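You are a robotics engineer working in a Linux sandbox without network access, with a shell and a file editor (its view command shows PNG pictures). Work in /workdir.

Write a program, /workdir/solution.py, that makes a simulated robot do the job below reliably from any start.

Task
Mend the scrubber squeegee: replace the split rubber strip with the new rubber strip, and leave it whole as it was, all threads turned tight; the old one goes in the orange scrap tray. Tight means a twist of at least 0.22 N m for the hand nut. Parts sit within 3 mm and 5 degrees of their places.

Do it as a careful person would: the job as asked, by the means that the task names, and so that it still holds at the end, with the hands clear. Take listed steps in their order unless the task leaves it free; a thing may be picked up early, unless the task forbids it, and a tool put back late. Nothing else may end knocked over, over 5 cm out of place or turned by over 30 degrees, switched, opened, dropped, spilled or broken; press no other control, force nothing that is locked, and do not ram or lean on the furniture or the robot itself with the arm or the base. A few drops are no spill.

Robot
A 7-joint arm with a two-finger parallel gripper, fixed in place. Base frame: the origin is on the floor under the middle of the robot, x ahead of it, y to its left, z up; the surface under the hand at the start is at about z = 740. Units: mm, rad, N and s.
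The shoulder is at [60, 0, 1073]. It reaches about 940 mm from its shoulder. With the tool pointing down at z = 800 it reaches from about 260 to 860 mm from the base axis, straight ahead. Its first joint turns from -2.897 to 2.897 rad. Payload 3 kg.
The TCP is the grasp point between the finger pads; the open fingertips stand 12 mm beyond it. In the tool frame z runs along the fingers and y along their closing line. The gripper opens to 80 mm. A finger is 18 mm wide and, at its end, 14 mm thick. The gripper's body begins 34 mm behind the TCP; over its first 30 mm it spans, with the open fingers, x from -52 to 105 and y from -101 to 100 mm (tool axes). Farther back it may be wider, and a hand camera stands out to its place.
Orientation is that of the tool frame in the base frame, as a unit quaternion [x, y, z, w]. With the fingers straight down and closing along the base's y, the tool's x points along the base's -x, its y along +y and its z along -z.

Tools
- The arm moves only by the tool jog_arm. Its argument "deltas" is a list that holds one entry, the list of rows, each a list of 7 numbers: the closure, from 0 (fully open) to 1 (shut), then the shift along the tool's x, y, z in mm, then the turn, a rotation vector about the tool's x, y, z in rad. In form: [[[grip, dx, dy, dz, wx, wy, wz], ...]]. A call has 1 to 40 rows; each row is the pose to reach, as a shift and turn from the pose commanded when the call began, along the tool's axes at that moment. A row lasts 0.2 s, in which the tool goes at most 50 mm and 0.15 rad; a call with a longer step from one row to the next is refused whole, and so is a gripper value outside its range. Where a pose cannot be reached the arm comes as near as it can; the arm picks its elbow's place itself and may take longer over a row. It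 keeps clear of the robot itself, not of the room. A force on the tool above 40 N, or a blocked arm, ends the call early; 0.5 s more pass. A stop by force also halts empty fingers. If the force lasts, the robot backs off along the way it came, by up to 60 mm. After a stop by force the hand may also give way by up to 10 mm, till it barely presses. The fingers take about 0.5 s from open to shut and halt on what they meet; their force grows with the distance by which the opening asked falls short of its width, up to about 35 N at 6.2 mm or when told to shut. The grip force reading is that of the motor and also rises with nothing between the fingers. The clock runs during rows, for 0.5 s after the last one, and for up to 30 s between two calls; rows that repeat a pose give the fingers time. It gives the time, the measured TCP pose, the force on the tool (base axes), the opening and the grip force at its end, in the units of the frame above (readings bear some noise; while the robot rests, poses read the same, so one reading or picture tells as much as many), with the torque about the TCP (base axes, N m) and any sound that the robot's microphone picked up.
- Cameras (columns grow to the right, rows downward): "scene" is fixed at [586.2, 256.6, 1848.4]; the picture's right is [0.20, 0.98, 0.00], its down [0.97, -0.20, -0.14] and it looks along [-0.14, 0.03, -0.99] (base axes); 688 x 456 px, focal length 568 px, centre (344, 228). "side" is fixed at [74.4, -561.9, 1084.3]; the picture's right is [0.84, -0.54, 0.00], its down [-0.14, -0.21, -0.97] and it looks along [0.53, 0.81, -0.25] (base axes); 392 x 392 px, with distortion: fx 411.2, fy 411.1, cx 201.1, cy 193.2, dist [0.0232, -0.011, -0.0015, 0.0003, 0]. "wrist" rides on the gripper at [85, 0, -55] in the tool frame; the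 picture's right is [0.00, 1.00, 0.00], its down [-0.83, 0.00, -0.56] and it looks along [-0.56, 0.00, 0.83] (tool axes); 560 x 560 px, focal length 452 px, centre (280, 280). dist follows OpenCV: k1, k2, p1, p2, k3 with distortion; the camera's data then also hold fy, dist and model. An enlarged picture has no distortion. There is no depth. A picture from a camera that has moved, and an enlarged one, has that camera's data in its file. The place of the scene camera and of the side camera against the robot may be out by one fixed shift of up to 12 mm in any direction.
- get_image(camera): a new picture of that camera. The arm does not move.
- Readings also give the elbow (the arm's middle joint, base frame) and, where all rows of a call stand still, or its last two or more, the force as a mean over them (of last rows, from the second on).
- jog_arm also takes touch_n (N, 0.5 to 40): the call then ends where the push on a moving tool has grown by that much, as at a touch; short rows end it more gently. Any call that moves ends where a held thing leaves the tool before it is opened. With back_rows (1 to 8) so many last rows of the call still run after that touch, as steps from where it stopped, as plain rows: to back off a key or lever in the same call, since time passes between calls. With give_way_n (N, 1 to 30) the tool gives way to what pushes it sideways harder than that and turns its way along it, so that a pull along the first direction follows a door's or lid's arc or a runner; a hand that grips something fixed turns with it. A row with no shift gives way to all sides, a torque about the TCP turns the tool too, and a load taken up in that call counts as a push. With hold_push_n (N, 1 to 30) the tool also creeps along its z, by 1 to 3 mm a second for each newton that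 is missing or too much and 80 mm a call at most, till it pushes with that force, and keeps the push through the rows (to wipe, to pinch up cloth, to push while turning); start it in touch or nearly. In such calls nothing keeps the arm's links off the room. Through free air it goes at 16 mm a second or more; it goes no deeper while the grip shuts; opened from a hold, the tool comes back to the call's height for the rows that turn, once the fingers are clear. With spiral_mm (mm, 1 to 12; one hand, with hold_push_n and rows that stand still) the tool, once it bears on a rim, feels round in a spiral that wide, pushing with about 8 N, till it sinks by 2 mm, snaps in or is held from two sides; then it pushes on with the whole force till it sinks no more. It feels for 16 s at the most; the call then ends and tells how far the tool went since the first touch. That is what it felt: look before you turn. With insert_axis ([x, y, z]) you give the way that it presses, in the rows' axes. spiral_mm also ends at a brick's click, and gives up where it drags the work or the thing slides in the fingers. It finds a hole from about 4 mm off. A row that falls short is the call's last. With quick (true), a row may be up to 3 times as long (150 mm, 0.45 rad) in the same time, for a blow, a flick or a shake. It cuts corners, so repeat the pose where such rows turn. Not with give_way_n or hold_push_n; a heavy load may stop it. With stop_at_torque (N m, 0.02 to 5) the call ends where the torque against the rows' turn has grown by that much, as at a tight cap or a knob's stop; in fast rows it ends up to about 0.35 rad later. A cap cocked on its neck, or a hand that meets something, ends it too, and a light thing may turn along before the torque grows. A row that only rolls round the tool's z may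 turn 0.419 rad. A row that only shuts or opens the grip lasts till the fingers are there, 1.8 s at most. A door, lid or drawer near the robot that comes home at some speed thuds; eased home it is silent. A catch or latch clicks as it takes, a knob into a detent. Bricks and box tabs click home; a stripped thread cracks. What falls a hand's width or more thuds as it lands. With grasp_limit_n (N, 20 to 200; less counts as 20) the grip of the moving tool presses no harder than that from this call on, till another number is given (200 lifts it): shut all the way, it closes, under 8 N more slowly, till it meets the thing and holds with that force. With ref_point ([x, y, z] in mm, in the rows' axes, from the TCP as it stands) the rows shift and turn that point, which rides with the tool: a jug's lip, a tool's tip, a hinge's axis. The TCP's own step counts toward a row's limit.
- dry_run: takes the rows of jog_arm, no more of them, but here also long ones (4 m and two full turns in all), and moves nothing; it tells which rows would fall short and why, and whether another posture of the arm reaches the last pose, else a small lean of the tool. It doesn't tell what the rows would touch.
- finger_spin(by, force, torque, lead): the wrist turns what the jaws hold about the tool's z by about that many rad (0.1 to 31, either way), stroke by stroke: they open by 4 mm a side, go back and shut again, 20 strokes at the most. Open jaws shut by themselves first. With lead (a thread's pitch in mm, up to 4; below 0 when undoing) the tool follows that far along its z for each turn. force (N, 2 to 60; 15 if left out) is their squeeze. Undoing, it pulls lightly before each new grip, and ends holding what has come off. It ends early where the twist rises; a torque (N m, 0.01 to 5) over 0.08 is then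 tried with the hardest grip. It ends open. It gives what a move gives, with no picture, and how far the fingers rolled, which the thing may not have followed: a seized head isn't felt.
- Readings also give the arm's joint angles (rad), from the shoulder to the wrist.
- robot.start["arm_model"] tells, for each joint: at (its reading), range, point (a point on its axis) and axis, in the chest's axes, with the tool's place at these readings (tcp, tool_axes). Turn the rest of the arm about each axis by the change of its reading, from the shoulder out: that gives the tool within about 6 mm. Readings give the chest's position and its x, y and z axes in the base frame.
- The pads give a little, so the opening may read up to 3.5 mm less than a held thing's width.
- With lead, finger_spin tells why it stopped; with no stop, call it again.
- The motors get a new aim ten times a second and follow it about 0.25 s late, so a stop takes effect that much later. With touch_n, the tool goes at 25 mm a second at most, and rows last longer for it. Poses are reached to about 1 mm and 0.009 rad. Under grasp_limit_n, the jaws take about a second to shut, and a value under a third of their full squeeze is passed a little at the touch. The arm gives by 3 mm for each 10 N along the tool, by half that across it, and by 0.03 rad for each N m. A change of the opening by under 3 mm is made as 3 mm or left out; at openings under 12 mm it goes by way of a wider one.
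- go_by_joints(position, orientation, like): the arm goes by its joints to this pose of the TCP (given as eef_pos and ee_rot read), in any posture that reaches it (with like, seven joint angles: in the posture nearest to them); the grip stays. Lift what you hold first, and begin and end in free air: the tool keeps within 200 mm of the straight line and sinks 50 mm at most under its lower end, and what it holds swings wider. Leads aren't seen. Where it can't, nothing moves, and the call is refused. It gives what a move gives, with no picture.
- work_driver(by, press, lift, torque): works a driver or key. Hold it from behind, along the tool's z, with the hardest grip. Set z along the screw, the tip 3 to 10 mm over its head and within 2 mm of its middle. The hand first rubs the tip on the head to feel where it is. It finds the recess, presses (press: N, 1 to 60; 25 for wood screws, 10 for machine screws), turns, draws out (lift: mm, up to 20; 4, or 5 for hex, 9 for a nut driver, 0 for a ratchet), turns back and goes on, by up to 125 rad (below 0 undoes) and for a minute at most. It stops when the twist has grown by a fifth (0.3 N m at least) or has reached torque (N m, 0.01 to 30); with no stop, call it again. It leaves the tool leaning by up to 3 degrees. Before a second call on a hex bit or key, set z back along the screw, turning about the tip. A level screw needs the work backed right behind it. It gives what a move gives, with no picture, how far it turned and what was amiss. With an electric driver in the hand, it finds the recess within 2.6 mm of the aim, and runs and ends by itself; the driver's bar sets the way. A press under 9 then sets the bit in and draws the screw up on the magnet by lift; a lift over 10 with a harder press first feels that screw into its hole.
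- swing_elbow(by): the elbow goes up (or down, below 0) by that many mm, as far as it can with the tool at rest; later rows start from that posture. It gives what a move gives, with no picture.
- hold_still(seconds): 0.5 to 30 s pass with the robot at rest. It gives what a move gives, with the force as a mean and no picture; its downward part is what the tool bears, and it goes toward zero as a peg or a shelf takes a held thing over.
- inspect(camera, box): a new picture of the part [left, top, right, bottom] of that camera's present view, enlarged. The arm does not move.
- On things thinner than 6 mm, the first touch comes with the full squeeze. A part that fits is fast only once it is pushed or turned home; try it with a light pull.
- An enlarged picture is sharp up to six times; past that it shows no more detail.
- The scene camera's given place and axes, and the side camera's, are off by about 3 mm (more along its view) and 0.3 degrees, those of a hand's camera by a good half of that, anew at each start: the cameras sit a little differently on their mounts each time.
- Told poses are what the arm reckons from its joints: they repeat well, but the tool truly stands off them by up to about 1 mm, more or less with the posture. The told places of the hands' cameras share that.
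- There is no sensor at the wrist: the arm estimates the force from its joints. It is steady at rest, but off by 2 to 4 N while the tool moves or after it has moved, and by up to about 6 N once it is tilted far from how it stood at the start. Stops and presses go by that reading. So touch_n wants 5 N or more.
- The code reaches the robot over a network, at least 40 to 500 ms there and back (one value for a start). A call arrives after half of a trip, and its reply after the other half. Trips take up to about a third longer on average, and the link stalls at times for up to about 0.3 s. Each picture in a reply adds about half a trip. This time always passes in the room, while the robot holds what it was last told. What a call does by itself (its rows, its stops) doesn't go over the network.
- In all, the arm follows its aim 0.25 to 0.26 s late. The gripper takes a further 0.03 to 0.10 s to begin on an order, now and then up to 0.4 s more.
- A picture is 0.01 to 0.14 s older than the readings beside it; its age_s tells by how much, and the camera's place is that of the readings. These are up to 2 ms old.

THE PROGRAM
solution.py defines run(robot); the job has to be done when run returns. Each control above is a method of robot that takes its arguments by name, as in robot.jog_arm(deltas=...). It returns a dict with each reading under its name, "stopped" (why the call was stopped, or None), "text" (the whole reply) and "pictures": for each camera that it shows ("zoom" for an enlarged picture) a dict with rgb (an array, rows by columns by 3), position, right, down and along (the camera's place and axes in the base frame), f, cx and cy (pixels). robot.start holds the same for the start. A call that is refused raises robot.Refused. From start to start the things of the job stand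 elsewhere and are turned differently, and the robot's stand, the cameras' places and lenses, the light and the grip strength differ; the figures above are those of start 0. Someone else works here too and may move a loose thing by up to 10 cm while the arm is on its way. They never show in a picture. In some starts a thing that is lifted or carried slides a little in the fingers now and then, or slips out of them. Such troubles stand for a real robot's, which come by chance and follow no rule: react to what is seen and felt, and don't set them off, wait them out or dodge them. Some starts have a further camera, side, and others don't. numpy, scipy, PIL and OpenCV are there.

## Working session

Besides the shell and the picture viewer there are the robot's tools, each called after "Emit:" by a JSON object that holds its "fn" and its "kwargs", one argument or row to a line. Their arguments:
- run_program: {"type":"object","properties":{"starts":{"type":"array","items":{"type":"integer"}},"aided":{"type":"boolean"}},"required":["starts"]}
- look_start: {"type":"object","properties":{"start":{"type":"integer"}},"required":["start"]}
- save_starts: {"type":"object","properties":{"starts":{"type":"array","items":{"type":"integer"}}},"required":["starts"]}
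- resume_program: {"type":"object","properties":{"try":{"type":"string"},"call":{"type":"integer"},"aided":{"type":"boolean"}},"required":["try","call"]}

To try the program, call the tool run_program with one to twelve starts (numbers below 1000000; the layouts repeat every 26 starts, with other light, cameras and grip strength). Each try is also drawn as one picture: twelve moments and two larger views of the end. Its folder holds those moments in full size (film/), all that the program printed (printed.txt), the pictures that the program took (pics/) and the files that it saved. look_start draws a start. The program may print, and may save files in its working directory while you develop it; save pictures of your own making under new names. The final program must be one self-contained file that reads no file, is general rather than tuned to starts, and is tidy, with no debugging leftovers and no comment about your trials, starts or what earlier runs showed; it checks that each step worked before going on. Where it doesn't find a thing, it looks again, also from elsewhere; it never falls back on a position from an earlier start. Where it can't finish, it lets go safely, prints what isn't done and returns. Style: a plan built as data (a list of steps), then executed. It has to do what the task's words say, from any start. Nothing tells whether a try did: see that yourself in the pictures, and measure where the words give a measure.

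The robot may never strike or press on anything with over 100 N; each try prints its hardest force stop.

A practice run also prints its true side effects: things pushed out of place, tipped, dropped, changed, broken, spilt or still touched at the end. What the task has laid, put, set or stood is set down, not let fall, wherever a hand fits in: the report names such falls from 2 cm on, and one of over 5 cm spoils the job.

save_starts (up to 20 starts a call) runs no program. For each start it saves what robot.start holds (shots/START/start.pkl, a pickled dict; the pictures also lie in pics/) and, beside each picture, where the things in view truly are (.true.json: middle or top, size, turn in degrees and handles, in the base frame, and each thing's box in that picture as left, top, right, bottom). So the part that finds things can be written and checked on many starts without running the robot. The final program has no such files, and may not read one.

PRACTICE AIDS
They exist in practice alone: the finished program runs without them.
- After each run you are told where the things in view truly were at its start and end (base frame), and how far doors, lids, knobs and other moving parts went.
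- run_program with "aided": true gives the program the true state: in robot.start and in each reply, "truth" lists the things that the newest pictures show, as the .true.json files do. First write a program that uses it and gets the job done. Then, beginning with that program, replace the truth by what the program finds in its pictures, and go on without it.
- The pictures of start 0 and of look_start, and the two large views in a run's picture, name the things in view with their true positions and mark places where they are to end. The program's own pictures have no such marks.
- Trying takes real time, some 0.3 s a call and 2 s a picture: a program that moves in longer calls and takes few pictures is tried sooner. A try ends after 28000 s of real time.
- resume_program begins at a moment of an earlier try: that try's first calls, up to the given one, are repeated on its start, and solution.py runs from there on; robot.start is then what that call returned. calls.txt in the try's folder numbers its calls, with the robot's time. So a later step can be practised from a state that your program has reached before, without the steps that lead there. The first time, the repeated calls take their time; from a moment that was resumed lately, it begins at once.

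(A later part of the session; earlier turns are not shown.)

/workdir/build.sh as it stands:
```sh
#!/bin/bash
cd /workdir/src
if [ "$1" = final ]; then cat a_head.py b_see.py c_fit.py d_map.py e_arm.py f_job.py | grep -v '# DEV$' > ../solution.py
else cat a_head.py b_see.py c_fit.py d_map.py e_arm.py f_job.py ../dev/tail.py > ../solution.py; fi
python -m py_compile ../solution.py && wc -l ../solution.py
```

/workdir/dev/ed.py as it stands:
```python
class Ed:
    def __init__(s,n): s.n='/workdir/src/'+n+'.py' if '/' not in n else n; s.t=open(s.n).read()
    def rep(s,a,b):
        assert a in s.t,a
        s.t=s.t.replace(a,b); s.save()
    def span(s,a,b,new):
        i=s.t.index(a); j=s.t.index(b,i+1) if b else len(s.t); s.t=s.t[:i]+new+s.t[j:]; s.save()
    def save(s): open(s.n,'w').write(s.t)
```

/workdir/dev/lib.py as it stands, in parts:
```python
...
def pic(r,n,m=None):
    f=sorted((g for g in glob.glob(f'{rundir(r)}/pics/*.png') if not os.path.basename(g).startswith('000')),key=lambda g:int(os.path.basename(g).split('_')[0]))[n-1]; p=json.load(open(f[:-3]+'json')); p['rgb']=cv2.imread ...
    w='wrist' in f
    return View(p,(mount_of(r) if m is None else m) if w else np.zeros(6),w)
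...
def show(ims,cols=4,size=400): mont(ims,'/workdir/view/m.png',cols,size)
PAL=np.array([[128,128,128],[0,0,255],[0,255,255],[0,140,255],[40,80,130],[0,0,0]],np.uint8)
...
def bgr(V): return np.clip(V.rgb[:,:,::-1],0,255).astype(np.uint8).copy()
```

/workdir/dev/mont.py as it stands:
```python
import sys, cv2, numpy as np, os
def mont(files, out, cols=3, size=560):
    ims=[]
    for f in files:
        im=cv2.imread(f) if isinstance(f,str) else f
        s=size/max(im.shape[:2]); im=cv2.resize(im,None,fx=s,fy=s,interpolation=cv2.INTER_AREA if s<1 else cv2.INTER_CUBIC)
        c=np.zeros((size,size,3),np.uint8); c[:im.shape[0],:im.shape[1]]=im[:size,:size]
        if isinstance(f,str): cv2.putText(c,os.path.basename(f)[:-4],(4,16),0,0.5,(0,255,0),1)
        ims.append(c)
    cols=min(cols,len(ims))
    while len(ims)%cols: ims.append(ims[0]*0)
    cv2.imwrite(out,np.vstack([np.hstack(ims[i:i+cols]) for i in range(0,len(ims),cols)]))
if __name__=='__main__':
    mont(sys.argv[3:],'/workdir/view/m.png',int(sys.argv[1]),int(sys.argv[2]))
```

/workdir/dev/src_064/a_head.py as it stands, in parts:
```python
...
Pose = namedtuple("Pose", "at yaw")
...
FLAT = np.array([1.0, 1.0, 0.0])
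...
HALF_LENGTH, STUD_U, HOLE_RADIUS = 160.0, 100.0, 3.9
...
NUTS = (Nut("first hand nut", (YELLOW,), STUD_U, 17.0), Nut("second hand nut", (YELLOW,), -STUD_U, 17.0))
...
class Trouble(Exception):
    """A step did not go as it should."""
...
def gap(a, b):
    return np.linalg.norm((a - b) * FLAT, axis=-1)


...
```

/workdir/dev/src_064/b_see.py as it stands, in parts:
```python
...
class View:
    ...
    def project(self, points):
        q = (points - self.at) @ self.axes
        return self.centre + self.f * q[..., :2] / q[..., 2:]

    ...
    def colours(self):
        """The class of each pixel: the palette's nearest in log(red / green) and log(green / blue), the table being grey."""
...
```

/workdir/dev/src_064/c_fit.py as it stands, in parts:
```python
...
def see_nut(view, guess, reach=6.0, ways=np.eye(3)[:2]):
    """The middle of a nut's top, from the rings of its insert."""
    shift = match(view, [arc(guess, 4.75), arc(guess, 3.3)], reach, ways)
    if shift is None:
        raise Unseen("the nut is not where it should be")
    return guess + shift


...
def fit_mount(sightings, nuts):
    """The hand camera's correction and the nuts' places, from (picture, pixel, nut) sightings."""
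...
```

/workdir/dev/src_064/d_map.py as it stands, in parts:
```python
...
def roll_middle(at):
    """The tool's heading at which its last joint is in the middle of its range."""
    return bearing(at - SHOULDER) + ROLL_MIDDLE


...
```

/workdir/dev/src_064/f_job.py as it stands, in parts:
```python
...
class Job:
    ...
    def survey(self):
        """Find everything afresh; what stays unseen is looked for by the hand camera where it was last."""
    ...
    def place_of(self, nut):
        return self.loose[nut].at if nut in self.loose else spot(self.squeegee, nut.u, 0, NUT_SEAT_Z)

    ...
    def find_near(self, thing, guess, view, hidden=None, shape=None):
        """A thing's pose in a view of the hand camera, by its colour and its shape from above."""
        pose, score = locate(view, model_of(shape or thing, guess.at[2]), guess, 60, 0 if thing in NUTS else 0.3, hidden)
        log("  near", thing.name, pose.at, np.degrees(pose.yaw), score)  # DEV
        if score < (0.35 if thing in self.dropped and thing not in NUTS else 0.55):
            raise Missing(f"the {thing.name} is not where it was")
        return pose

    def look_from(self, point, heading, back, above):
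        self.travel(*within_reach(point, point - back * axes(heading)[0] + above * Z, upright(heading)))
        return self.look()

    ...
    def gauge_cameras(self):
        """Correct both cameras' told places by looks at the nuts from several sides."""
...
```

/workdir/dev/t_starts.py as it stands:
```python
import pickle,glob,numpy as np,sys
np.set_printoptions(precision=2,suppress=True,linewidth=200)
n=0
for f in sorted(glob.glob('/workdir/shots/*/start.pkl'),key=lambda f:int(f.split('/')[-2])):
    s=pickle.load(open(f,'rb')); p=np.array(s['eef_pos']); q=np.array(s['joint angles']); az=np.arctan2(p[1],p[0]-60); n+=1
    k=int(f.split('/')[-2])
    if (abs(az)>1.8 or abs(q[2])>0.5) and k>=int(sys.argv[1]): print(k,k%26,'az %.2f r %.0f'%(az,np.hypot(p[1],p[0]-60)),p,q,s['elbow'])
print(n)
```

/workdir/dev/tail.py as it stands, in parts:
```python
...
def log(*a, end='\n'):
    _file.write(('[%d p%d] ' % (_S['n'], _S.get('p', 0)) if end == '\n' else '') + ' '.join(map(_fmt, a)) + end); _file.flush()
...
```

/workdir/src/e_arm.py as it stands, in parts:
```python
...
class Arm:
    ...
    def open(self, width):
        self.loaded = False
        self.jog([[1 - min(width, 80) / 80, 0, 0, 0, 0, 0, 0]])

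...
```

Emit:
{"fn": "save_starts", "kwargs": {
  "starts": [239,265,291,317,343,369,231,257,283,309,335,361,223,249,275,301,233,259,285,311]
}}

```text
shots/239: start.pkl, pics/000_scene.true.json, pics/000_wrist.true.json, pics/000_side.true.json
shots/265: start.pkl, pics/000_scene.true.json, pics/000_wrist.true.json, pics/000_side.true.json
shots/291: start.pkl, pics/000_scene.true.json, pics/000_wrist.true.json, pics/000_side.true.json
shots/317: start.pkl, pics/000_scene.true.json, pics/000_wrist.true.json, pics/000_side.true.json
shots/343: start.pkl, pics/000_scene.true.json, pics/000_wrist.true.json, pics/000_side.true.json
shots/369: start.pkl, pics/000_scene.true.json, pics/000_wrist.true.json, pics/000_side.true.json
shots/231: start.pkl, pics/000_scene.true.json, pics/000_wrist.true.json, pics/000_side.true.json
shots/257: start.pkl, pics/000_scene.true.json, pics/000_wrist.true.json, pics/000_side.true.json
shots/283: start.pkl, pics/000_scene.true.json, pics/000_wrist.true.json, pics/000_side.true.json
shots/309: start.pkl, pics/000_scene.true.json, pics/000_wrist.true.json, pics/000_side.true.json
shots/335: start.pkl, pics/000_scene.true.json, pics/000_wrist.true.json, pics/000_side.true.json
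shots/361: start.pkl, pics/000_scene.true.json, pics/000_wrist.true.json, pics/000_side.true.json
shots/223: start.pkl, pics/000_scene.true.json, pics/000_wrist.true.json, pics/000_side.true.json
shots/249: start.pkl, pics/000_scene.true.json, pics/000_wrist.true.json, pics/000_side.true.json
shots/275: start.pkl, pics/000_scene.true.json, pics/000_wrist.true.json, pics/000_side.true.json
shots/301: start.pkl, pics/000_scene.true.json, pics/000_wrist.true.json, pics/000_side.true.json
shots/233: start.pkl, pics/000_scene.true.json, pics/000_wrist.true.json, pics/000_side.true.json
shots/259: start.pkl, pics/000_scene.true.json, pics/000_wrist.true.json, pics/000_side.true.json
shots/285: start.pkl, pics/000_scene.true.json, pics/000_wrist.true.json, pics/000_side.true.json
shots/311: start.pkl, pics/000_scene.true.json, pics/000_wrist.true.json, pics/000_side.true.json
```

```bash
cd /workdir; python dev/t_starts.py 214
```

```text
249 15 az 2.06 r 586 [-217.   516.1 1093.8] [ 2.18  0.1  -0.12  1.89  0.01  1.16  2.05] [4.3, 98.0, 1380.1]
317 5 az 1.78 r 427 [ -26.6  417.8 1075.3] [ 1.04 -0.47  0.67  2.44  0.33  1.11  1.51] [-27.9, -48.9, 1383.9]
335 23 az 1.85 r 433 [ -58.6  416.  1083.1] [ 1.29 -0.41  0.51  2.41  0.22  1.1   1.67] [3.9, -46.8, 1390.9]
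127
```

Emit:
{"fn": "run_program", "kwargs": {
  "starts": [213,127,249,317,335,163,220,221,222,224,225,226]
}}

```text
start 213: the program ran to its end; ended at 1045 s after 593 calls; force stops 0; side effects: none; picture: runs/074_start213/film.png
truly, at the start (base frame, mm): scrubber squeegee middle [163.0, 515.0, 771.0], turned -58.0 degrees; new rubber strip middle [-11.0, 771.0, 756.0], turned -148.0 degrees; clamp bar middle [151.0, 507.0, 786.0], turned -58.0 degrees; hand nut middle [99.0, 593.0, 799.0], turned -58.0 degrees; hand nut middle [204.0, 422.0, 799.0], turned -58.0 degrees; split rubber strip middle [145.0, 504.0, 778.0], turned -58.0 degrees; orange scrap tray top [425.0, 305.0, 744.0], turned -46.0 degrees
truly, at the end (base frame, mm): scrubber squeegee middle [162.0, 519.0, 771.0], turned -59.0 degrees; new rubber strip middle [142.0, 508.0, 778.0], turned -59.0 degrees; clamp bar middle [150.0, 513.0, 786.0], turned -59.0 degrees; hand nut middle [98.0, 597.0, 799.0], turned 115.0 degrees; hand nut middle [201.0, 426.0, 799.0], turned -75.0 degrees; split rubber strip middle [425.0, 308.0, 746.0], turned -136.0 degrees; orange scrap tray top [425.0, 305.0, 744.0], turned -46.0 degrees; scrap tray middle [425.0, 305.0, 755.0], turned -46.0 degrees
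The squeegee is mended.

start 127: the program ran to its end; ended at 1169 s after 620 calls; force stops 0; side effects: none; picture: runs/074_start127/film.png
truly, at the start (base frame, mm): scrubber squeegee middle [231.0, 592.0, 771.0], turned -45.0 degrees; new rubber strip middle [2.0, 801.0, 756.0], turned -135.0 degrees; clamp bar middle [221.0, 582.0, 786.0], turned -45.0 degrees; hand nut middle [150.0, 652.0, 799.0], turned -45.0 degrees; hand nut middle [292.0, 511.0, 799.0], turned -45.0 degrees; split rubber strip middle [216.0, 577.0, 778.0], turned -45.0 degrees; orange scrap tray top [467.0, 381.0, 744.0], turned -55.0 degrees
truly, at the end (base frame, mm): scrubber squeegee middle [234.0, 589.0, 771.0], turned -47.0 degrees; new rubber strip middle [219.0, 574.0, 778.0], turned -46.0 degrees; clamp bar middle [224.0, 580.0, 786.0], turned -46.0 degrees; hand nut middle [155.0, 652.0, 799.0], turned 110.0 degrees; hand nut middle [293.0, 507.0, 799.0], turned 148.0 degrees; split rubber strip middle [468.0, 382.0, 746.0], turned -146.0 degrees; orange scrap tray top [467.0, 381.0, 744.0], turned -55.0 degrees
lay the clamp bar on the studs: the part slipped out of the fingers
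The squeegee is mended.

start 249: the program ran to its end; ended at 863 s after 583 calls; force stops 1, the hardest at 40 N; side effects: none; picture: runs/074_start249/film.png
truly, at the start (base frame, mm): scrubber squeegee middle [206.0, 555.0, 771.0], turned -54.0 degrees; new rubber strip middle [64.0, 717.0, 756.0], turned -147.0 degrees; clamp bar middle [195.0, 546.0, 786.0], turned -54.0 degrees; hand nut middle [136.0, 627.0, 799.0], turned -54.0 degrees; hand nut middle [254.0, 466.0, 799.0], turned -54.0 degrees; split rubber strip middle [189.0, 542.0, 778.0], turned -54.0 degrees; orange scrap tray top [366.0, 344.0, 744.0], turned -45.0 degrees
truly, at the end (base frame, mm): scrubber squeegee middle [205.0, 554.0, 771.0], turned -56.0 degrees; new rubber strip middle [187.0, 541.0, 778.0], turned -56.0 degrees; clamp bar middle [193.0, 545.0, 786.0], turned -56.0 degrees; hand nut middle [138.0, 629.0, 799.0], turned -69.0 degrees; hand nut middle [249.0, 463.0, 799.0], turned 90.0 degrees; split rubber strip middle [364.0, 346.0, 746.0], turned -134.0 degrees; orange scrap tray top [366.0, 344.0, 744.0], turned -45.0 degrees; scrap tray middle [366.0, 344.0, 755.0], turned -45.0 degrees
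The squeegee is mended.

start 317: the program ran to its end; ended at 921 s after 572 calls; force stops 1, the hardest at 40 N; side effects: none; picture: runs/074_start317/film.png
truly, at the start (base frame, mm): scrubber squeegee middle [163.0, 515.0, 771.0], turned -58.0 degrees; new rubber strip middle [-11.0, 771.0, 756.0], turned -148.0 degrees; clamp bar middle [151.0, 507.0, 786.0], turned -58.0 degrees; hand nut middle [99.0, 593.0, 799.0], turned -58.0 degrees; hand nut middle [204.0, 422.0, 799.0], turned -58.0 degrees; split rubber strip middle [145.0, 504.0, 778.0], turned -58.0 degrees; orange scrap tray top [425.0, 305.0, 744.0], turned -46.0 degrees
truly, at the end (base frame, mm): scrubber squeegee middle [167.0, 512.0, 771.0], turned -60.0 degrees; new rubber strip middle [148.0, 501.0, 778.0], turned -59.0 degrees; clamp bar middle [156.0, 505.0, 786.0], turned -60.0 degrees; hand nut middle [104.0, 591.0, 799.0], turned -65.0 degrees; hand nut middle [205.0, 418.0, 799.0], turned -71.0 degrees; split rubber strip middle [427.0, 306.0, 746.0], turned -137.0 degrees; orange scrap tray top [425.0, 305.0, 744.0], turned -46.0 degrees; scrap tray middle [425.0, 305.0, 755.0], turned -46.0 degrees
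The squeegee is mended.

start 335: the program ran to its end; ended at 895 s after 575 calls; force stops 0; side effects: none; picture: runs/074_start335/film.png
truly, at the start (base frame, mm): scrubber squeegee middle [231.0, 592.0, 771.0], turned -45.0 degrees; new rubber strip middle [2.0, 801.0, 756.0], turned -135.0 degrees; clamp bar middle [221.0, 582.0, 786.0], turned -45.0 degrees; hand nut middle [150.0, 652.0, 799.0], turned -45.0 degrees; hand nut middle [292.0, 511.0, 799.0], turned -45.0 degrees; split rubber strip middle [216.0, 577.0, 778.0], turned -45.0 degrees; orange scrap tray top [467.0, 381.0, 744.0], turned -55.0 degrees
truly, at the end (base frame, mm): scrubber squeegee middle [226.0, 590.0, 771.0], turned -46.0 degrees; new rubber strip middle [211.0, 576.0, 778.0], turned -46.0 degrees; clamp bar middle [215.0, 581.0, 786.0], turned -46.0 degrees; hand nut middle [146.0, 652.0, 799.0], turned -64.0 degrees; hand nut middle [285.0, 509.0, 799.0], turned -30.0 degrees; split rubber strip middle [468.0, 383.0, 746.0], turned -145.0 degrees; orange scrap tray top [468.0, 381.0, 744.0], turned -55.0 degrees
The squeegee is mended.

start 163: the program ran to its end; ended at 1058 s after 566 calls; force stops 0; side effects: none; picture: runs/074_start163/film.png
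truly, at the start (base frame, mm): scrubber squeegee middle [277.0, 671.0, 771.0], turned -33.0 degrees; new rubber strip middle [9.0, 828.0, 756.0], turned -123.0 degrees; clamp bar middle [269.0, 659.0, 786.0], turned -33.0 degrees; hand nut middle [186.0, 714.0, 799.0], turned -33.0 degrees; hand nut middle [353.0, 605.0, 799.0], turned -33.0 degrees; split rubber strip middle [265.0, 653.0, 778.0], turned -33.0 degrees; orange scrap tray top [519.0, 409.0, 744.0], turned -47.0 degrees
truly, at the end (base frame, mm): scrubber squeegee middle [275.0, 667.0, 771.0], turned -34.0 degrees; new rubber strip middle [263.0, 650.0, 778.0], turned -34.0 degrees; clamp bar middle [267.0, 655.0, 786.0], turned -34.0 degrees; hand nut middle [184.0, 712.0, 799.0], turned -66.0 degrees; hand nut middle [349.0, 599.0, 799.0], turned 143.0 degrees; split rubber strip middle [517.0, 409.0, 746.0], turned -137.0 degrees; orange scrap tray top [519.0, 409.0, 744.0], turned -47.0 degrees
The squeegee is mended.

start 220: the program ran to its end; ended at 1001 s after 580 calls; force stops 0; side effects: none; picture: runs/074_start220/film.png
truly, at the start (base frame, mm): scrubber squeegee middle [492.0, 263.0, 771.0], turned -82.0 degrees; new rubber strip middle [435.0, 568.0, 756.0], turned -172.0 degrees; clamp bar middle [478.0, 261.0, 786.0], turned -82.0 degrees; hand nut middle [464.0, 360.0, 799.0], turned -82.0 degrees; hand nut middle [492.0, 162.0, 799.0], turned -82.0 degrees; split rubber strip middle [471.0, 260.0, 778.0], turned -82.0 degrees; orange scrap tray top [513.0, -10.0, 744.0], turned -92.0 degrees; scrap tray middle [513.0, -10.0, 755.0], turned -92.0 degrees
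truly, at the end (base frame, mm): scrubber squeegee middle [487.0, 263.0, 771.0], turned -82.0 degrees; new rubber strip middle [466.0, 260.0, 778.0], turned -82.0 degrees; clamp bar middle [474.0, 261.0, 786.0], turned -82.0 degrees; hand nut middle [460.0, 360.0, 799.0], turned 81.0 degrees; hand nut middle [487.0, 162.0, 799.0], turned 100.0 degrees; split rubber strip middle [512.0, -8.0, 746.0], turned 178.0 degrees; orange scrap tray top [513.0, -10.0, 744.0], turned -92.0 degrees
The squeegee is mended.

start 221: the program ran to its end; ended at 950 s after 604 calls; force stops 0; side effects: none; picture: runs/074_start221/film.png
truly, at the start (base frame, mm): scrubber squeegee middle [342.0, 543.0, 771.0], turned -41.0 degrees; new rubber strip middle [100.0, 737.0, 756.0], turned -131.0 degrees; clamp bar middle [333.0, 532.0, 786.0], turned -41.0 degrees; hand nut middle [258.0, 598.0, 799.0], turned -41.0 degrees; hand nut middle [408.0, 467.0, 799.0], turned -41.0 degrees; split rubber strip middle [328.0, 527.0, 778.0], turned -41.0 degrees; orange scrap tray top [548.0, 334.0, 744.0], turned -36.0 degrees; scrap tray middle [548.0, 334.0, 755.0], turned -36.0 degrees; squeegee leaflet middle [461.0, 712.0, 873.0], turned -45.0 degrees
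truly, at the end (base frame, mm): scrubber squeegee middle [339.0, 546.0, 771.0], turned -42.0 degrees; new rubber strip middle [325.0, 531.0, 778.0], turned -42.0 degrees; clamp bar middle [330.0, 537.0, 786.0], turned -42.0 degrees; hand nut middle [256.0, 603.0, 799.0], turned 106.0 degrees; hand nut middle [403.0, 468.0, 799.0], turned -48.0 degrees; split rubber strip middle [548.0, 334.0, 746.0], turned -127.0 degrees; orange scrap tray top [548.0, 334.0, 744.0], turned -36.0 degrees
gauge the cameras: the second hand nut is not where it was
The squeegee is mended.

start 222: the program ran to its end; ended at 969 s after 569 calls; force stops 0; side effects: none; picture: runs/074_start222/film.png
truly, at the start (base frame, mm): scrubber squeegee middle [343.0, 558.0, 771.0], turned -29.0 degrees; new rubber strip middle [64.0, 694.0, 756.0], turned -119.0 degrees; clamp bar middle [336.0, 546.0, 786.0], turned -29.0 degrees; hand nut middle [248.0, 593.0, 799.0], turned -29.0 degrees; hand nut middle [424.0, 498.0, 799.0], turned -29.0 degrees; split rubber strip middle [332.0, 539.0, 778.0], turned -29.0 degrees; orange scrap tray top [577.0, 341.0, 744.0], turned -39.0 degrees; scrap tray middle [577.0, 341.0, 755.0], turned -39.0 degrees
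truly, at the end (base frame, mm): scrubber squeegee middle [345.0, 557.0, 771.0], turned -30.0 degrees; new rubber strip middle [334.0, 538.0, 778.0], turned -29.0 degrees; clamp bar middle [338.0, 545.0, 786.0], turned -30.0 degrees; hand nut middle [251.0, 594.0, 799.0], turned -29.0 degrees; hand nut middle [425.0, 495.0, 799.0], turned -48.0 degrees; split rubber strip middle [578.0, 343.0, 746.0], turned -129.0 degrees; orange scrap tray top [577.0, 341.0, 744.0], turned -39.0 degrees
The squeegee is mended.

start 224: the program ran to its end; ended at 890 s after 584 calls; force stops 0; side effects: none; picture: runs/074_start224/film.png
truly, at the start (base frame, mm): scrubber squeegee middle [583.0, 209.0, 771.0], turned -97.0 degrees; new rubber strip middle [609.0, 518.0, 756.0], turned 173.0 degrees; clamp bar middle [569.0, 211.0, 786.0], turned -97.0 degrees; hand nut middle [582.0, 310.0, 799.0], turned -97.0 degrees; hand nut middle [556.0, 112.0, 799.0], turned -97.0 degrees; split rubber strip middle [561.0, 212.0, 778.0], turned -97.0 degrees; orange scrap tray top [617.0, -160.0, 744.0], turned -95.0 degrees; scrap tray middle [617.0, -160.0, 755.0], turned -95.0 degrees; squeegee leaflet middle [811.0, 199.0, 873.0], turned -88.0 degrees
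truly, at the end (base frame, mm): scrubber squeegee middle [584.0, 213.0, 771.0], turned -98.0 degrees; new rubber strip middle [564.0, 216.0, 778.0], turned -98.0 degrees; clamp bar middle [571.0, 214.0, 786.0], turned -98.0 degrees; hand nut middle [584.0, 314.0, 799.0], turned 59.0 degrees; hand nut middle [556.0, 116.0, 799.0], turned 47.0 degrees; split rubber strip middle [619.0, -159.0, 746.0], turned 175.0 degrees; orange scrap tray top [618.0, -161.0, 744.0], turned -95.0 degrees
lay the clamp bar on the studs: the clamp bar is out of sight
The squeegee is mended.

start 225: the program ran to its end; ended at 1016 s after 565 calls; force stops 0; side effects: none; picture: runs/074_start225/film.png
truly, at the start (base frame, mm): scrubber squeegee middle [559.0, -135.0, 771.0], turned -152.0 degrees; new rubber strip middle [825.0, 25.0, 756.0], turned 118.0 degrees; clamp bar middle [553.0, -123.0, 786.0], turned -152.0 degrees; hand nut middle [641.0, -75.0, 799.0], turned -152.0 degrees; hand nut middle [465.0, -170.0, 799.0], turned -152.0 degrees; split rubber strip middle [549.0, -116.0, 778.0], turned -152.0 degrees; orange scrap tray top [343.0, -397.0, 744.0], turned -131.0 degrees; squeegee leaflet middle [759.0, -356.0, 873.0], turned -136.0 degrees; scrap tray middle [343.0, -397.0, 755.0], turned -131.0 degrees
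truly, at the end (base frame, mm): scrubber squeegee middle [551.0, -135.0, 771.0], turned -152.0 degrees; new rubber strip middle [541.0, -117.0, 778.0], turned -152.0 degrees; clamp bar middle [545.0, -123.0, 786.0], turned -152.0 degrees; hand nut middle [633.0, -76.0, 799.0], turned 27.0 degrees; hand nut middle [456.0, -169.0, 799.0], turned -169.0 degrees; split rubber strip middle [346.0, -394.0, 746.0], turned 140.0 degrees; orange scrap tray top [344.0, -397.0, 744.0], turned -131.0 degrees; scrap tray middle [344.0, -397.0, 755.0], turned -131.0 degrees
The squeegee is mended.

start 226: the program ran to its end; ended at 884 s after 565 calls; force stops 0; side effects: none; picture: runs/074_start226/film.png
truly, at the start (base frame, mm): scrubber squeegee middle [530.0, -235.0, 771.0], turned -136.0 degrees; new rubber strip middle [743.0, -9.0, 756.0], turned 134.0 degrees; clamp bar middle [520.0, -225.0, 786.0], turned -136.0 degrees; hand nut middle [592.0, -155.0, 799.0], turned -136.0 degrees; hand nut middle [448.0, -294.0, 799.0], turned -136.0 degrees; split rubber strip middle [515.0, -219.0, 778.0], turned -136.0 degrees; orange scrap tray top [281.0, -441.0, 744.0], turned -125.0 degrees
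truly, at the end (base frame, mm): scrubber squeegee middle [526.0, -233.0, 771.0], turned -137.0 degrees; new rubber strip middle [511.0, -217.0, 778.0], turned -137.0 degrees; clamp bar middle [517.0, -223.0, 786.0], turned -137.0 degrees; hand nut middle [590.0, -155.0, 799.0], turned -167.0 degrees; hand nut middle [442.0, -291.0, 799.0], turned -139.0 degrees; split rubber strip middle [282.0, -441.0, 746.0], turned 145.0 degrees; orange scrap tray top [281.0, -442.0, 744.0], turned -125.0 degrees; scrap tray middle [281.0, -442.0, 755.0], turned -125.0 degrees
The squeegee is mended.
```

```bash
cd /workdir; head -16 runs/074_start221/log.txt | cut -c1-220; echo; sed -n '/STEP lay the clamp/,/STEP screw the first/p' runs/074_start224/log.txt | cut -c1-200; grep -h "STOP" runs/074_start*/log.txt | cut -c1-30,140-220
```

```text
[0 p0] STEP gauge the cameras
[2 p1]   survey new strip [125.21 730.9 759. ] -131.14 0.95
[2 p1]   survey scrap tray [568.13 333.29 770. ] -126.10 0.93
[2 p1]   survey squeegee [354.25 529.5 740. ] -41.14 0.84
[5 p2]   near first hand nut [404.57 465.71 808. ] 0.00 0.88
[10 p4]     elbow [225.89 82.66 222.1 ] [ 1.42 0.6 -0.56 1.94 0.47 0.73 0.37]
[15 p7]   near second hand nut [327.94 553.29 808. ] 0.00 0.50
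[15 p7] TROUBLE <run_path>.Missing: the second hand nut is not where it was < carry_out gauge_cameras find_near match [1.27 8.73]
[19 p8]   survey new strip [125.21 730.9 759. ] -131.14 0.95
[19 p8]   survey scrap tray [568.93 332.7 770. ] -126.10 0.93
[19 p8]   survey squeegee [353.5 530.16 740. ] -41.14 0.84
[22 p9]   near first hand nut [404.81 466.37 808. ] 0.00 0.88
[32 p14]   near second hand nut [259.19 600.94 808. ] 0.00 0.63
[40 p18]   mount [-0.9 -0.42 1.73 5.75 3.98 -1.71] [[407.62 466.83 808.27] [257.07 598.77 808.1 ]] 200.19 [[-21.19 2.46 0.27] [-21.12 2.83 0.1 ]]
[40 p18] STEP take off the first hand nut
[44 p19]   survey new strip [104.51 733.05 759. ] -131.14 0.94

[243 p55] STEP lay the clamp bar on the studs
[247 p56]   survey first hand nut [457.64 -13.49 757. ] -187.40 0.90
[247 p56]   survey second hand nut [537.73 446.1 757. ] -106.72 0.88
[247 p56]   survey clamp bar [444.73 270.12 750. ] -96.63 0.99
[247 p56]   survey squeegee [569.65 213.81 740. ] -96.83 0.93
[250 p57]   near clamp bar [446.72 269.87 750. ] -97.31 1.00
[253 p58]   awry the clamp bar is out of sight
[253 p58] TROUBLE <run_path>.Unseen: the clamp bar is out of sight < carry_out lay_on pick_handy pick_flat find_free find_flat see_edges long_edges profiles match [ 0.71 13.84]
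[257 p59]   survey first hand nut [457.64 -13.49 757. ] -187.40 0.90
[257 p59]   survey second hand nut [538.02 447.06 757. ] -106.72 0.88
[257 p59]   unseen clamp bar [467.45 246.68 750. ] -91.70 0.19
[257 p59]   survey clamp bar [477.02 230.73 750. ] -96.63 0.99
[257 p59]   survey squeegee [569.65 213.81 740. ] -96.83 0.93
[260 p60]   near clamp bar [479.86 229.34 750. ] -97.66 1.00
[263 p61]   flat [477.82 230.13 748.93] [-96.81 0.18] [53 53 54 54]
[263 p61]   drag costs [-250. 16. 10. 6. 10. 610. 824. 50. 18. 178. 254.]
[263 p61]   grip cost 0.00
[269 p62]   held clamp bar [-39.38 -0.24 3.29] [-0.22 0.08 0.05]
[274 p64]   studs [[582.55 312.62 802. ] [558.5 114.1 802. ]] 199.97
[276 p65]   held clamp bar [-39.38 -0.26 3.2 ] [0.14 0.03 0.06]
[276 p65]   miss 1.13 [[ 1.13 0.08 19.96] [ 0.78 0.12 19.7 ]] -0.10
[278 p66]   held clamp bar [-39.38 -0.38 2.66] [ 0.06 -0.27 0.13]
[278 p66]   miss 1.70 [[ 1.7 -0.14 1.65] [ 1.07 -0.06 0.22]] -0.18
[280 p67]   held clamp bar [-39.42 -0.39 2.62] [ 0.08 -0.32 0.14]
[280 p67]   miss 1.03 [[-0.16 0.61 1.69] [-0.76 0.69 0.1 ]] -0.17
[282 p68]   held clamp bar [-39.5 -0.38 2.65] [ 0.08 -0.31 0.13]
[282 p68]   miss 0.75 [[ 0.62 -0.42 1.41] [-0.04 -0.34 -0.13]] -0.19
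[284 p69]   threading 0.00 0.01
[286 p69]   laid short -0.05
[290 p70]   laid [ 0.79 -0.1 0.02] [-0.13 -0.03]
[290 p70] STEP screw the first hand nut on tight
[273 p54] STOP stopped in row 2]
[236 p50] STOP stopped in row is now the measured one [212. 508.8 788.8] [ 0.7 0.2 -0.9]
[284 p65] STOP stopped in row  is now the measured one [328.6 403.7 752.3] [-0.8 -0.5 1. ]
```

```bash
cd /workdir; cat > /tmp/t.py <<'E'
exec(open('/workdir/dev/lib.py').read())
ims=[]
for p in (2,7,14):
    V=pic((74,221),p,np.zeros(6)); ims+=[bgr(V),PAL[V.colours()].astype(np.uint8)]
show(ims[0::2]+ims[1::2],3,450)
E
python /tmp/t.py
```

```text
(no output)
```

View /workdir/view/m.png

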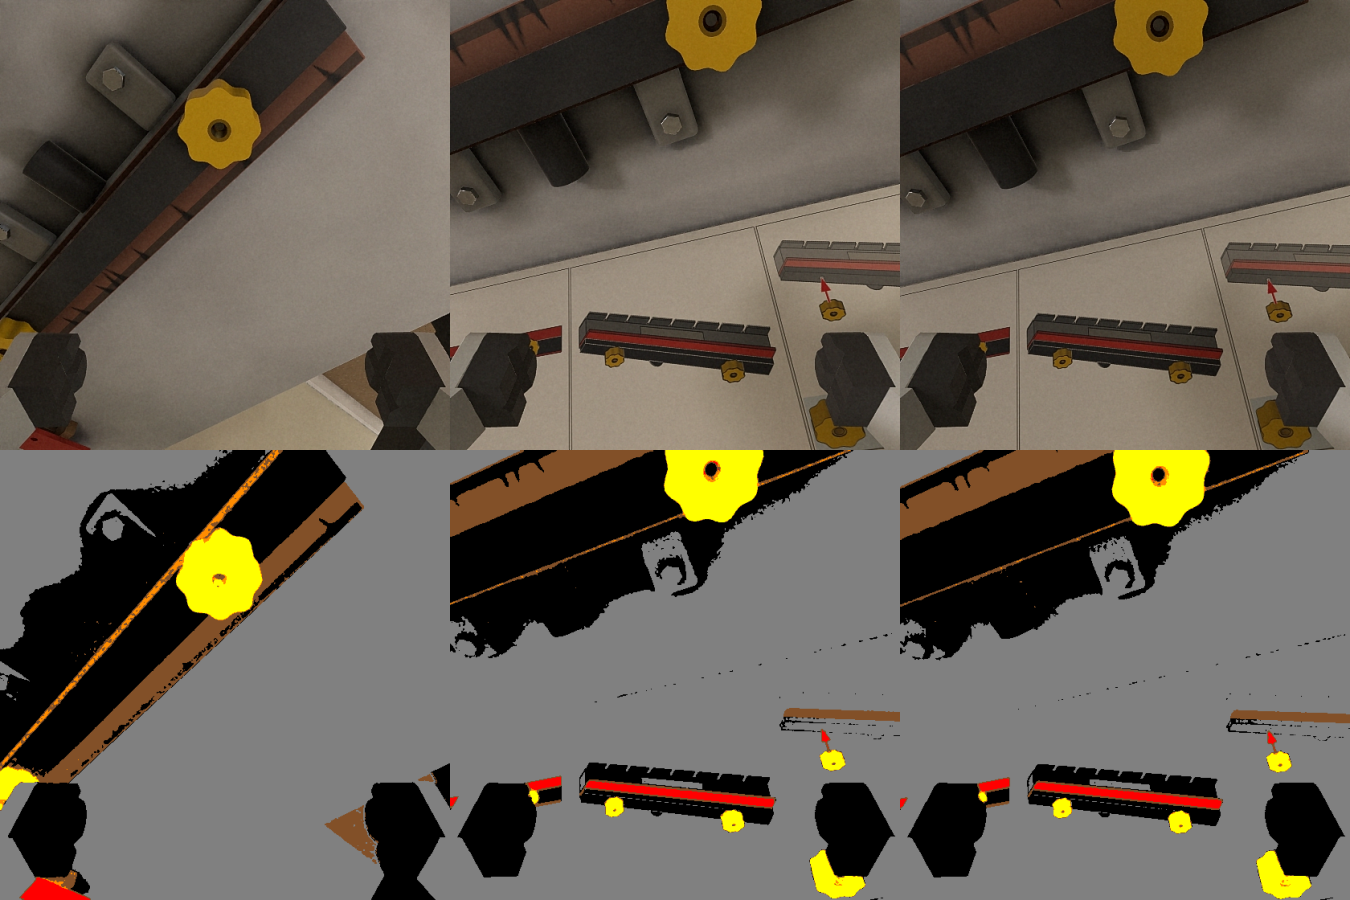

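```bash
cd /workdir; python - <<'E'
import glob,re,numpy as np
S={}
for f in glob.glob('runs/0[2-7]*/log.txt'):
    for l in open(f):
        if ' mount ' in l and l.count('[[')==2:
            v=np.array(re.findall(r'-?\d+\.?\d*',l.split('[[')[2]),float).reshape(2,3); g=float(l.split(']] ')[1].split()[0])
            S[f.split('start')[1].split('/')[0]]=(np.hypot(*v[:,:2].T).max(),g,np.linalg.norm(v[0,:2]-v[1,:2]))
A=np.array(list(S.values())); print(len(A),np.sort(A[:,0]).round(0)[::-1][:25]); print(np.sort(A[:,1])[[0,1,2,-3,-2,-1]], np.sort(A[:,2])[-5:])
E
cd src; export PYTHONPATH=../dev; python - <<'E'
from ed import Ed
e=Ed('f_job')
e.span('    def gauge_cameras(self):','    def take_off_nut','''    def gauge_cameras(self):
        """Correct both cameras' told places by looks at the nuts from several sides."""
        sightings, tops, coarse = [], [], np.array([self.place_of(nut) for nut in NUTS])
        for k, nut in enumerate(NUTS):
            top = coarse[k]
            for n, (turn, back, above) in enumerate(GAUGING_LOOKS):
                view = self.look_from(top, roll_middle(top) + turn * (1 - 2 * k), back, above)
                top = see_nut(view, top if n else self.find_near(nut, Pose(top, 0.0), view).at)
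                sightings.append((view.picture, view.project(top), k))
            tops.append(top)
        self.mount, tops = fit_mount(sightings, tops)
        log("  mount", self.mount * [1, 1, 1, 1000, 1000, 1000], tops, gap(*tops), tops - coarse)  # DEV
        self.survey()
        log("  still", np.array([self.place_of(nut) for nut in NUTS]) - coarse)  # DEV
        if abs(gap(*tops) - 2 * STUD_U) > 1.5 or gap(np.array([self.place_of(nut) for nut in NUTS]), coarse).max() > 8:
            raise Trouble("the squeegee has moved")
        self.scene_shift = (tops - coarse).mean(0) * FLAT

''')
e.rep('TIPPING_PITCHES =','GAUGING_LOOKS = ((1.5, 15, 90), (1.5, 55, 90), (1.5, 0, 25), (0, 45, 42), (-1.5, 45, 42), (-1.5, 0, 25))\nTIPPING_PITCHES =')
E
cd ..; ./build.sh; grep -h "near .* hand nut" runs/0[67]4_*/log.txt | awk '{print $NF}' | sort -n | head -12 | tr '\n' ' '
```

```text
88 [21. 20. 19. 18. 17. 17. 17. 17. 15. 15. 15. 15. 15. 15. 14. 14. 14. 14.
 14. 13. 13. 13. 12. 12. 11.]
[199.52 199.58 199.81 200.33 200.41 200.42] [1.91128229 1.91755052 2.01516749 2.14830165 2.27299362]
1827 ../solution.py
0.50 0.63 0.67 0.69 0.71 0.73 0.73 0.73 0.74 0.74 0.75 0.75 
```

```bash
cd /workdir; ./build.sh final; cp solution.py /tmp/final.py; ./build.sh; python -m pyflakes /tmp/final.py 2>&1 | head; cat > dev/unused.py <<'E'
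import ast,sys,re,collections
src=open(sys.argv[1]).read(); tree=ast.parse(src)
words=collections.Counter(re.findall(r'[A-Za-z_]\w*',src))
for n in ast.walk(tree):
    if isinstance(n,(ast.FunctionDef,ast.ClassDef)) and words[n.name]<2: print('unused def',n.name)
    if isinstance(n,ast.FunctionDef):
        st={x.id for x in ast.walk(n) if isinstance(x,ast.Name) and isinstance(x.ctx,ast.Store)}|{a.arg for a in n.args.args}|{h.name for h in ast.walk(n) if isinstance(h,ast.ExceptHandler) and h.name}
        ld={x.id for x in ast.walk(n) if isinstance(x,ast.Name) and isinstance(x.ctx,ast.Load)}
        for v in st-ld-{'_','self'}: print('unused local',n.name,v)
for n in tree.body:
    if isinstance(n,ast.Assign):
        for x in ast.walk(n):
            if isinstance(x,ast.Name) and isinstance(x.ctx,ast.Store) and words[x.id]<2: print('unused const',x.id)
print('max line',max(map(len,src.split('\n'))), 'over 130:',sum(len(l)>130 for l in src.split('\n')), 'over 120:',sum(len(l)>120 for l in src.split('\n')))
print([w for w in ('log(','DEV','.last','truth','open(\'') if w in src])
E
python dev/unused.py /tmp/final.py; grep -n -B1 -A1 "^$" /tmp/final.py | grep -c . ; awk 'NF==0{b++; if(b==3) print NR} NF{b=0}' /tmp/final.py
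```

```text
1679 ../solution.py
1827 ../solution.py
python3.13: No module named pyflakes
unused local pick_flat cost
max line 148 over 130: 11 over 120: 51
['log(']
858
121
640
```

```bash
cd /workdir; ls; cat build.sh; wc -l src/*.py; cat src/a_head.py
```

```text
__pycache__
build.sh
dev
pics
runs
shots
solution.py
src
start0
view
#!/bin/bash
cd /workdir/src
if [ "$1" = final ]; then cat a_head.py b_see.py c_fit.py d_map.py e_arm.py f_job.py | grep -v '# DEV$' > ../solution.py
else cat a_head.py b_see.py c_fit.py d_map.py e_arm.py f_job.py ../dev/tail.py > ../solution.py; fi
python -m py_compile ../solution.py && wc -l ../solution.py
  120 src/a_head.py
  132 src/b_see.py
  185 src/c_fit.py
  205 src/d_map.py
  181 src/e_arm.py
  894 src/f_job.py
 1717 total
"""Replace the split rubber strip of a scrubber squeegee with the new one.

Units are mm, rad and N, in the robot's base frame. Each long thing has axes of its own: u along it
(its yaw) and v across it, towards the squeegee's back. Its place is the middle of the line through
its two holes, on its top face.
"""
from collections import namedtuple
from contextlib import suppress
from itertools import product

import cv2
import numpy as np
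from scipy.ndimage import gaussian_filter1d
from scipy.optimize import least_squares
from scipy.spatial.transform import Rotation

Pose = namedtuple("Pose", "at yaw")
Patch = namedtuple("Patch", "colours sign z u0 u1 v0 v1")
Flat = namedtuple("Flat", "name colours front back thick seat worn", defaults=[0.0])
Nut = namedtuple("Nut", "name colours u thick")
Hold = namedtuple("Hold", "thing offset axes")
Step = namedtuple("Step", "name action args")

Z = np.array([0.0, 0.0, 1.0])
FLAT = np.array([1.0, 1.0, 0.0])
SHOULDER = np.array([60.0, 0.0, 1073.0])
TABLE_Z, REST_Z, TRAY_FLOOR_Z, TRAY_RIM_Z, BEAM_Z, STUD_Z = 740.0, 754.0, 744.0, 770.0, 776.0, 802.0
HALF_LENGTH, STUD_U, HOLE_RADIUS = 160.0, 100.0, 3.9
NUT_SEAT_Z, NUT_FREE_Z, THREAD_PITCH = 808.0, 814.0, 1.0
LEAD, FINGERTIP = 40.0, 12.0

GREY, RED, YELLOW, ORANGE, BROWN, DARK = range(6)
PALETTE = {(0.0, 0.0): GREY, (1.05, 0.22): RED, (0.41, 0.18): BROWN,
           (0.21, 0.95): YELLOW, (0.23, 1.5): YELLOW, (0.56, 0.54): ORANGE, (0.64, 0.95): ORANGE, (0.76, 1.5): ORANGE}

OLD = Flat("split strip", (BROWN,), -30.0, 15.0, 5.0, BEAM_Z, worn=4.9)
NEW = Flat("new strip", (RED,), -30.0, 15.0, 5.0, BEAM_Z)
BAR = Flat("clamp bar", (DARK,), -12.0, 12.0, 10.0, BEAM_Z + 5.0)
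NUTS = (Nut("first hand nut", (YELLOW,), STUD_U, 17.0), Nut("second hand nut", (YELLOW,), -STUD_U, 17.0))
TRAY = Flat("scrap tray", (ORANGE,), -55.0, 55.0, 30.0, TABLE_Z)


class Trouble(Exception):
    """A step did not go as it should."""


class Unseen(Trouble):
    """A picture does not show what it should."""


class Missing(Unseen):
    """A thing is not there at all."""


class Flipped(Trouble):
    """A nut stands upside down."""


# ---------------------------------------------------------------- geometry

def wrap(angle):
    return (angle + np.pi) % (2 * np.pi) - np.pi


def axes(yaw):
    c, s = np.cos(yaw), np.sin(yaw)
    return np.stack([c, s, 0 * c], -1), np.stack([-s, c, 0 * c], -1)


def bearing(vector):
    return np.arctan2(vector[..., 1], vector[..., 0])


def level(point, z):
    return point * FLAT + z * Z


def gap(a, b):
    return np.linalg.norm((a - b) * FLAT, axis=-1)


def spot(pose, along, across=0.0, z=None):
    u, v = axes(pose.yaw)
    point = pose.at + along * u + across * v
    return point if z is None else level(point, z)


def frame(yaw, pitch=0.0):
    return Rotation.from_euler("ZY", [yaw, pitch]).as_matrix()


def rotation(vector):
    return Rotation.from_rotvec(vector).as_matrix()


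def rotation_vector(turn):
    return Rotation.from_matrix(turn).as_rotvec()


def middle(flat):
    return (flat.front + flat.back) / 2


def extent(thing):
    """Half the length of a thing, and its front and back across it."""
    if thing in NUTS:
        return 15.0, -15.0, 15.0
    return 180.0 if thing is TRAY else HALF_LENGTH, thing.front, thing.back


def breadth(thing):
    _, front, back = extent(thing)
    return back - front


def corners(pose, box, margin=0.0):
    u, front, back = np.add(box, [margin, -margin, margin])
    return np.array([spot(pose, *corner) for corner in ((-u, front), (u, front), (u, back), (-u, back))])
```

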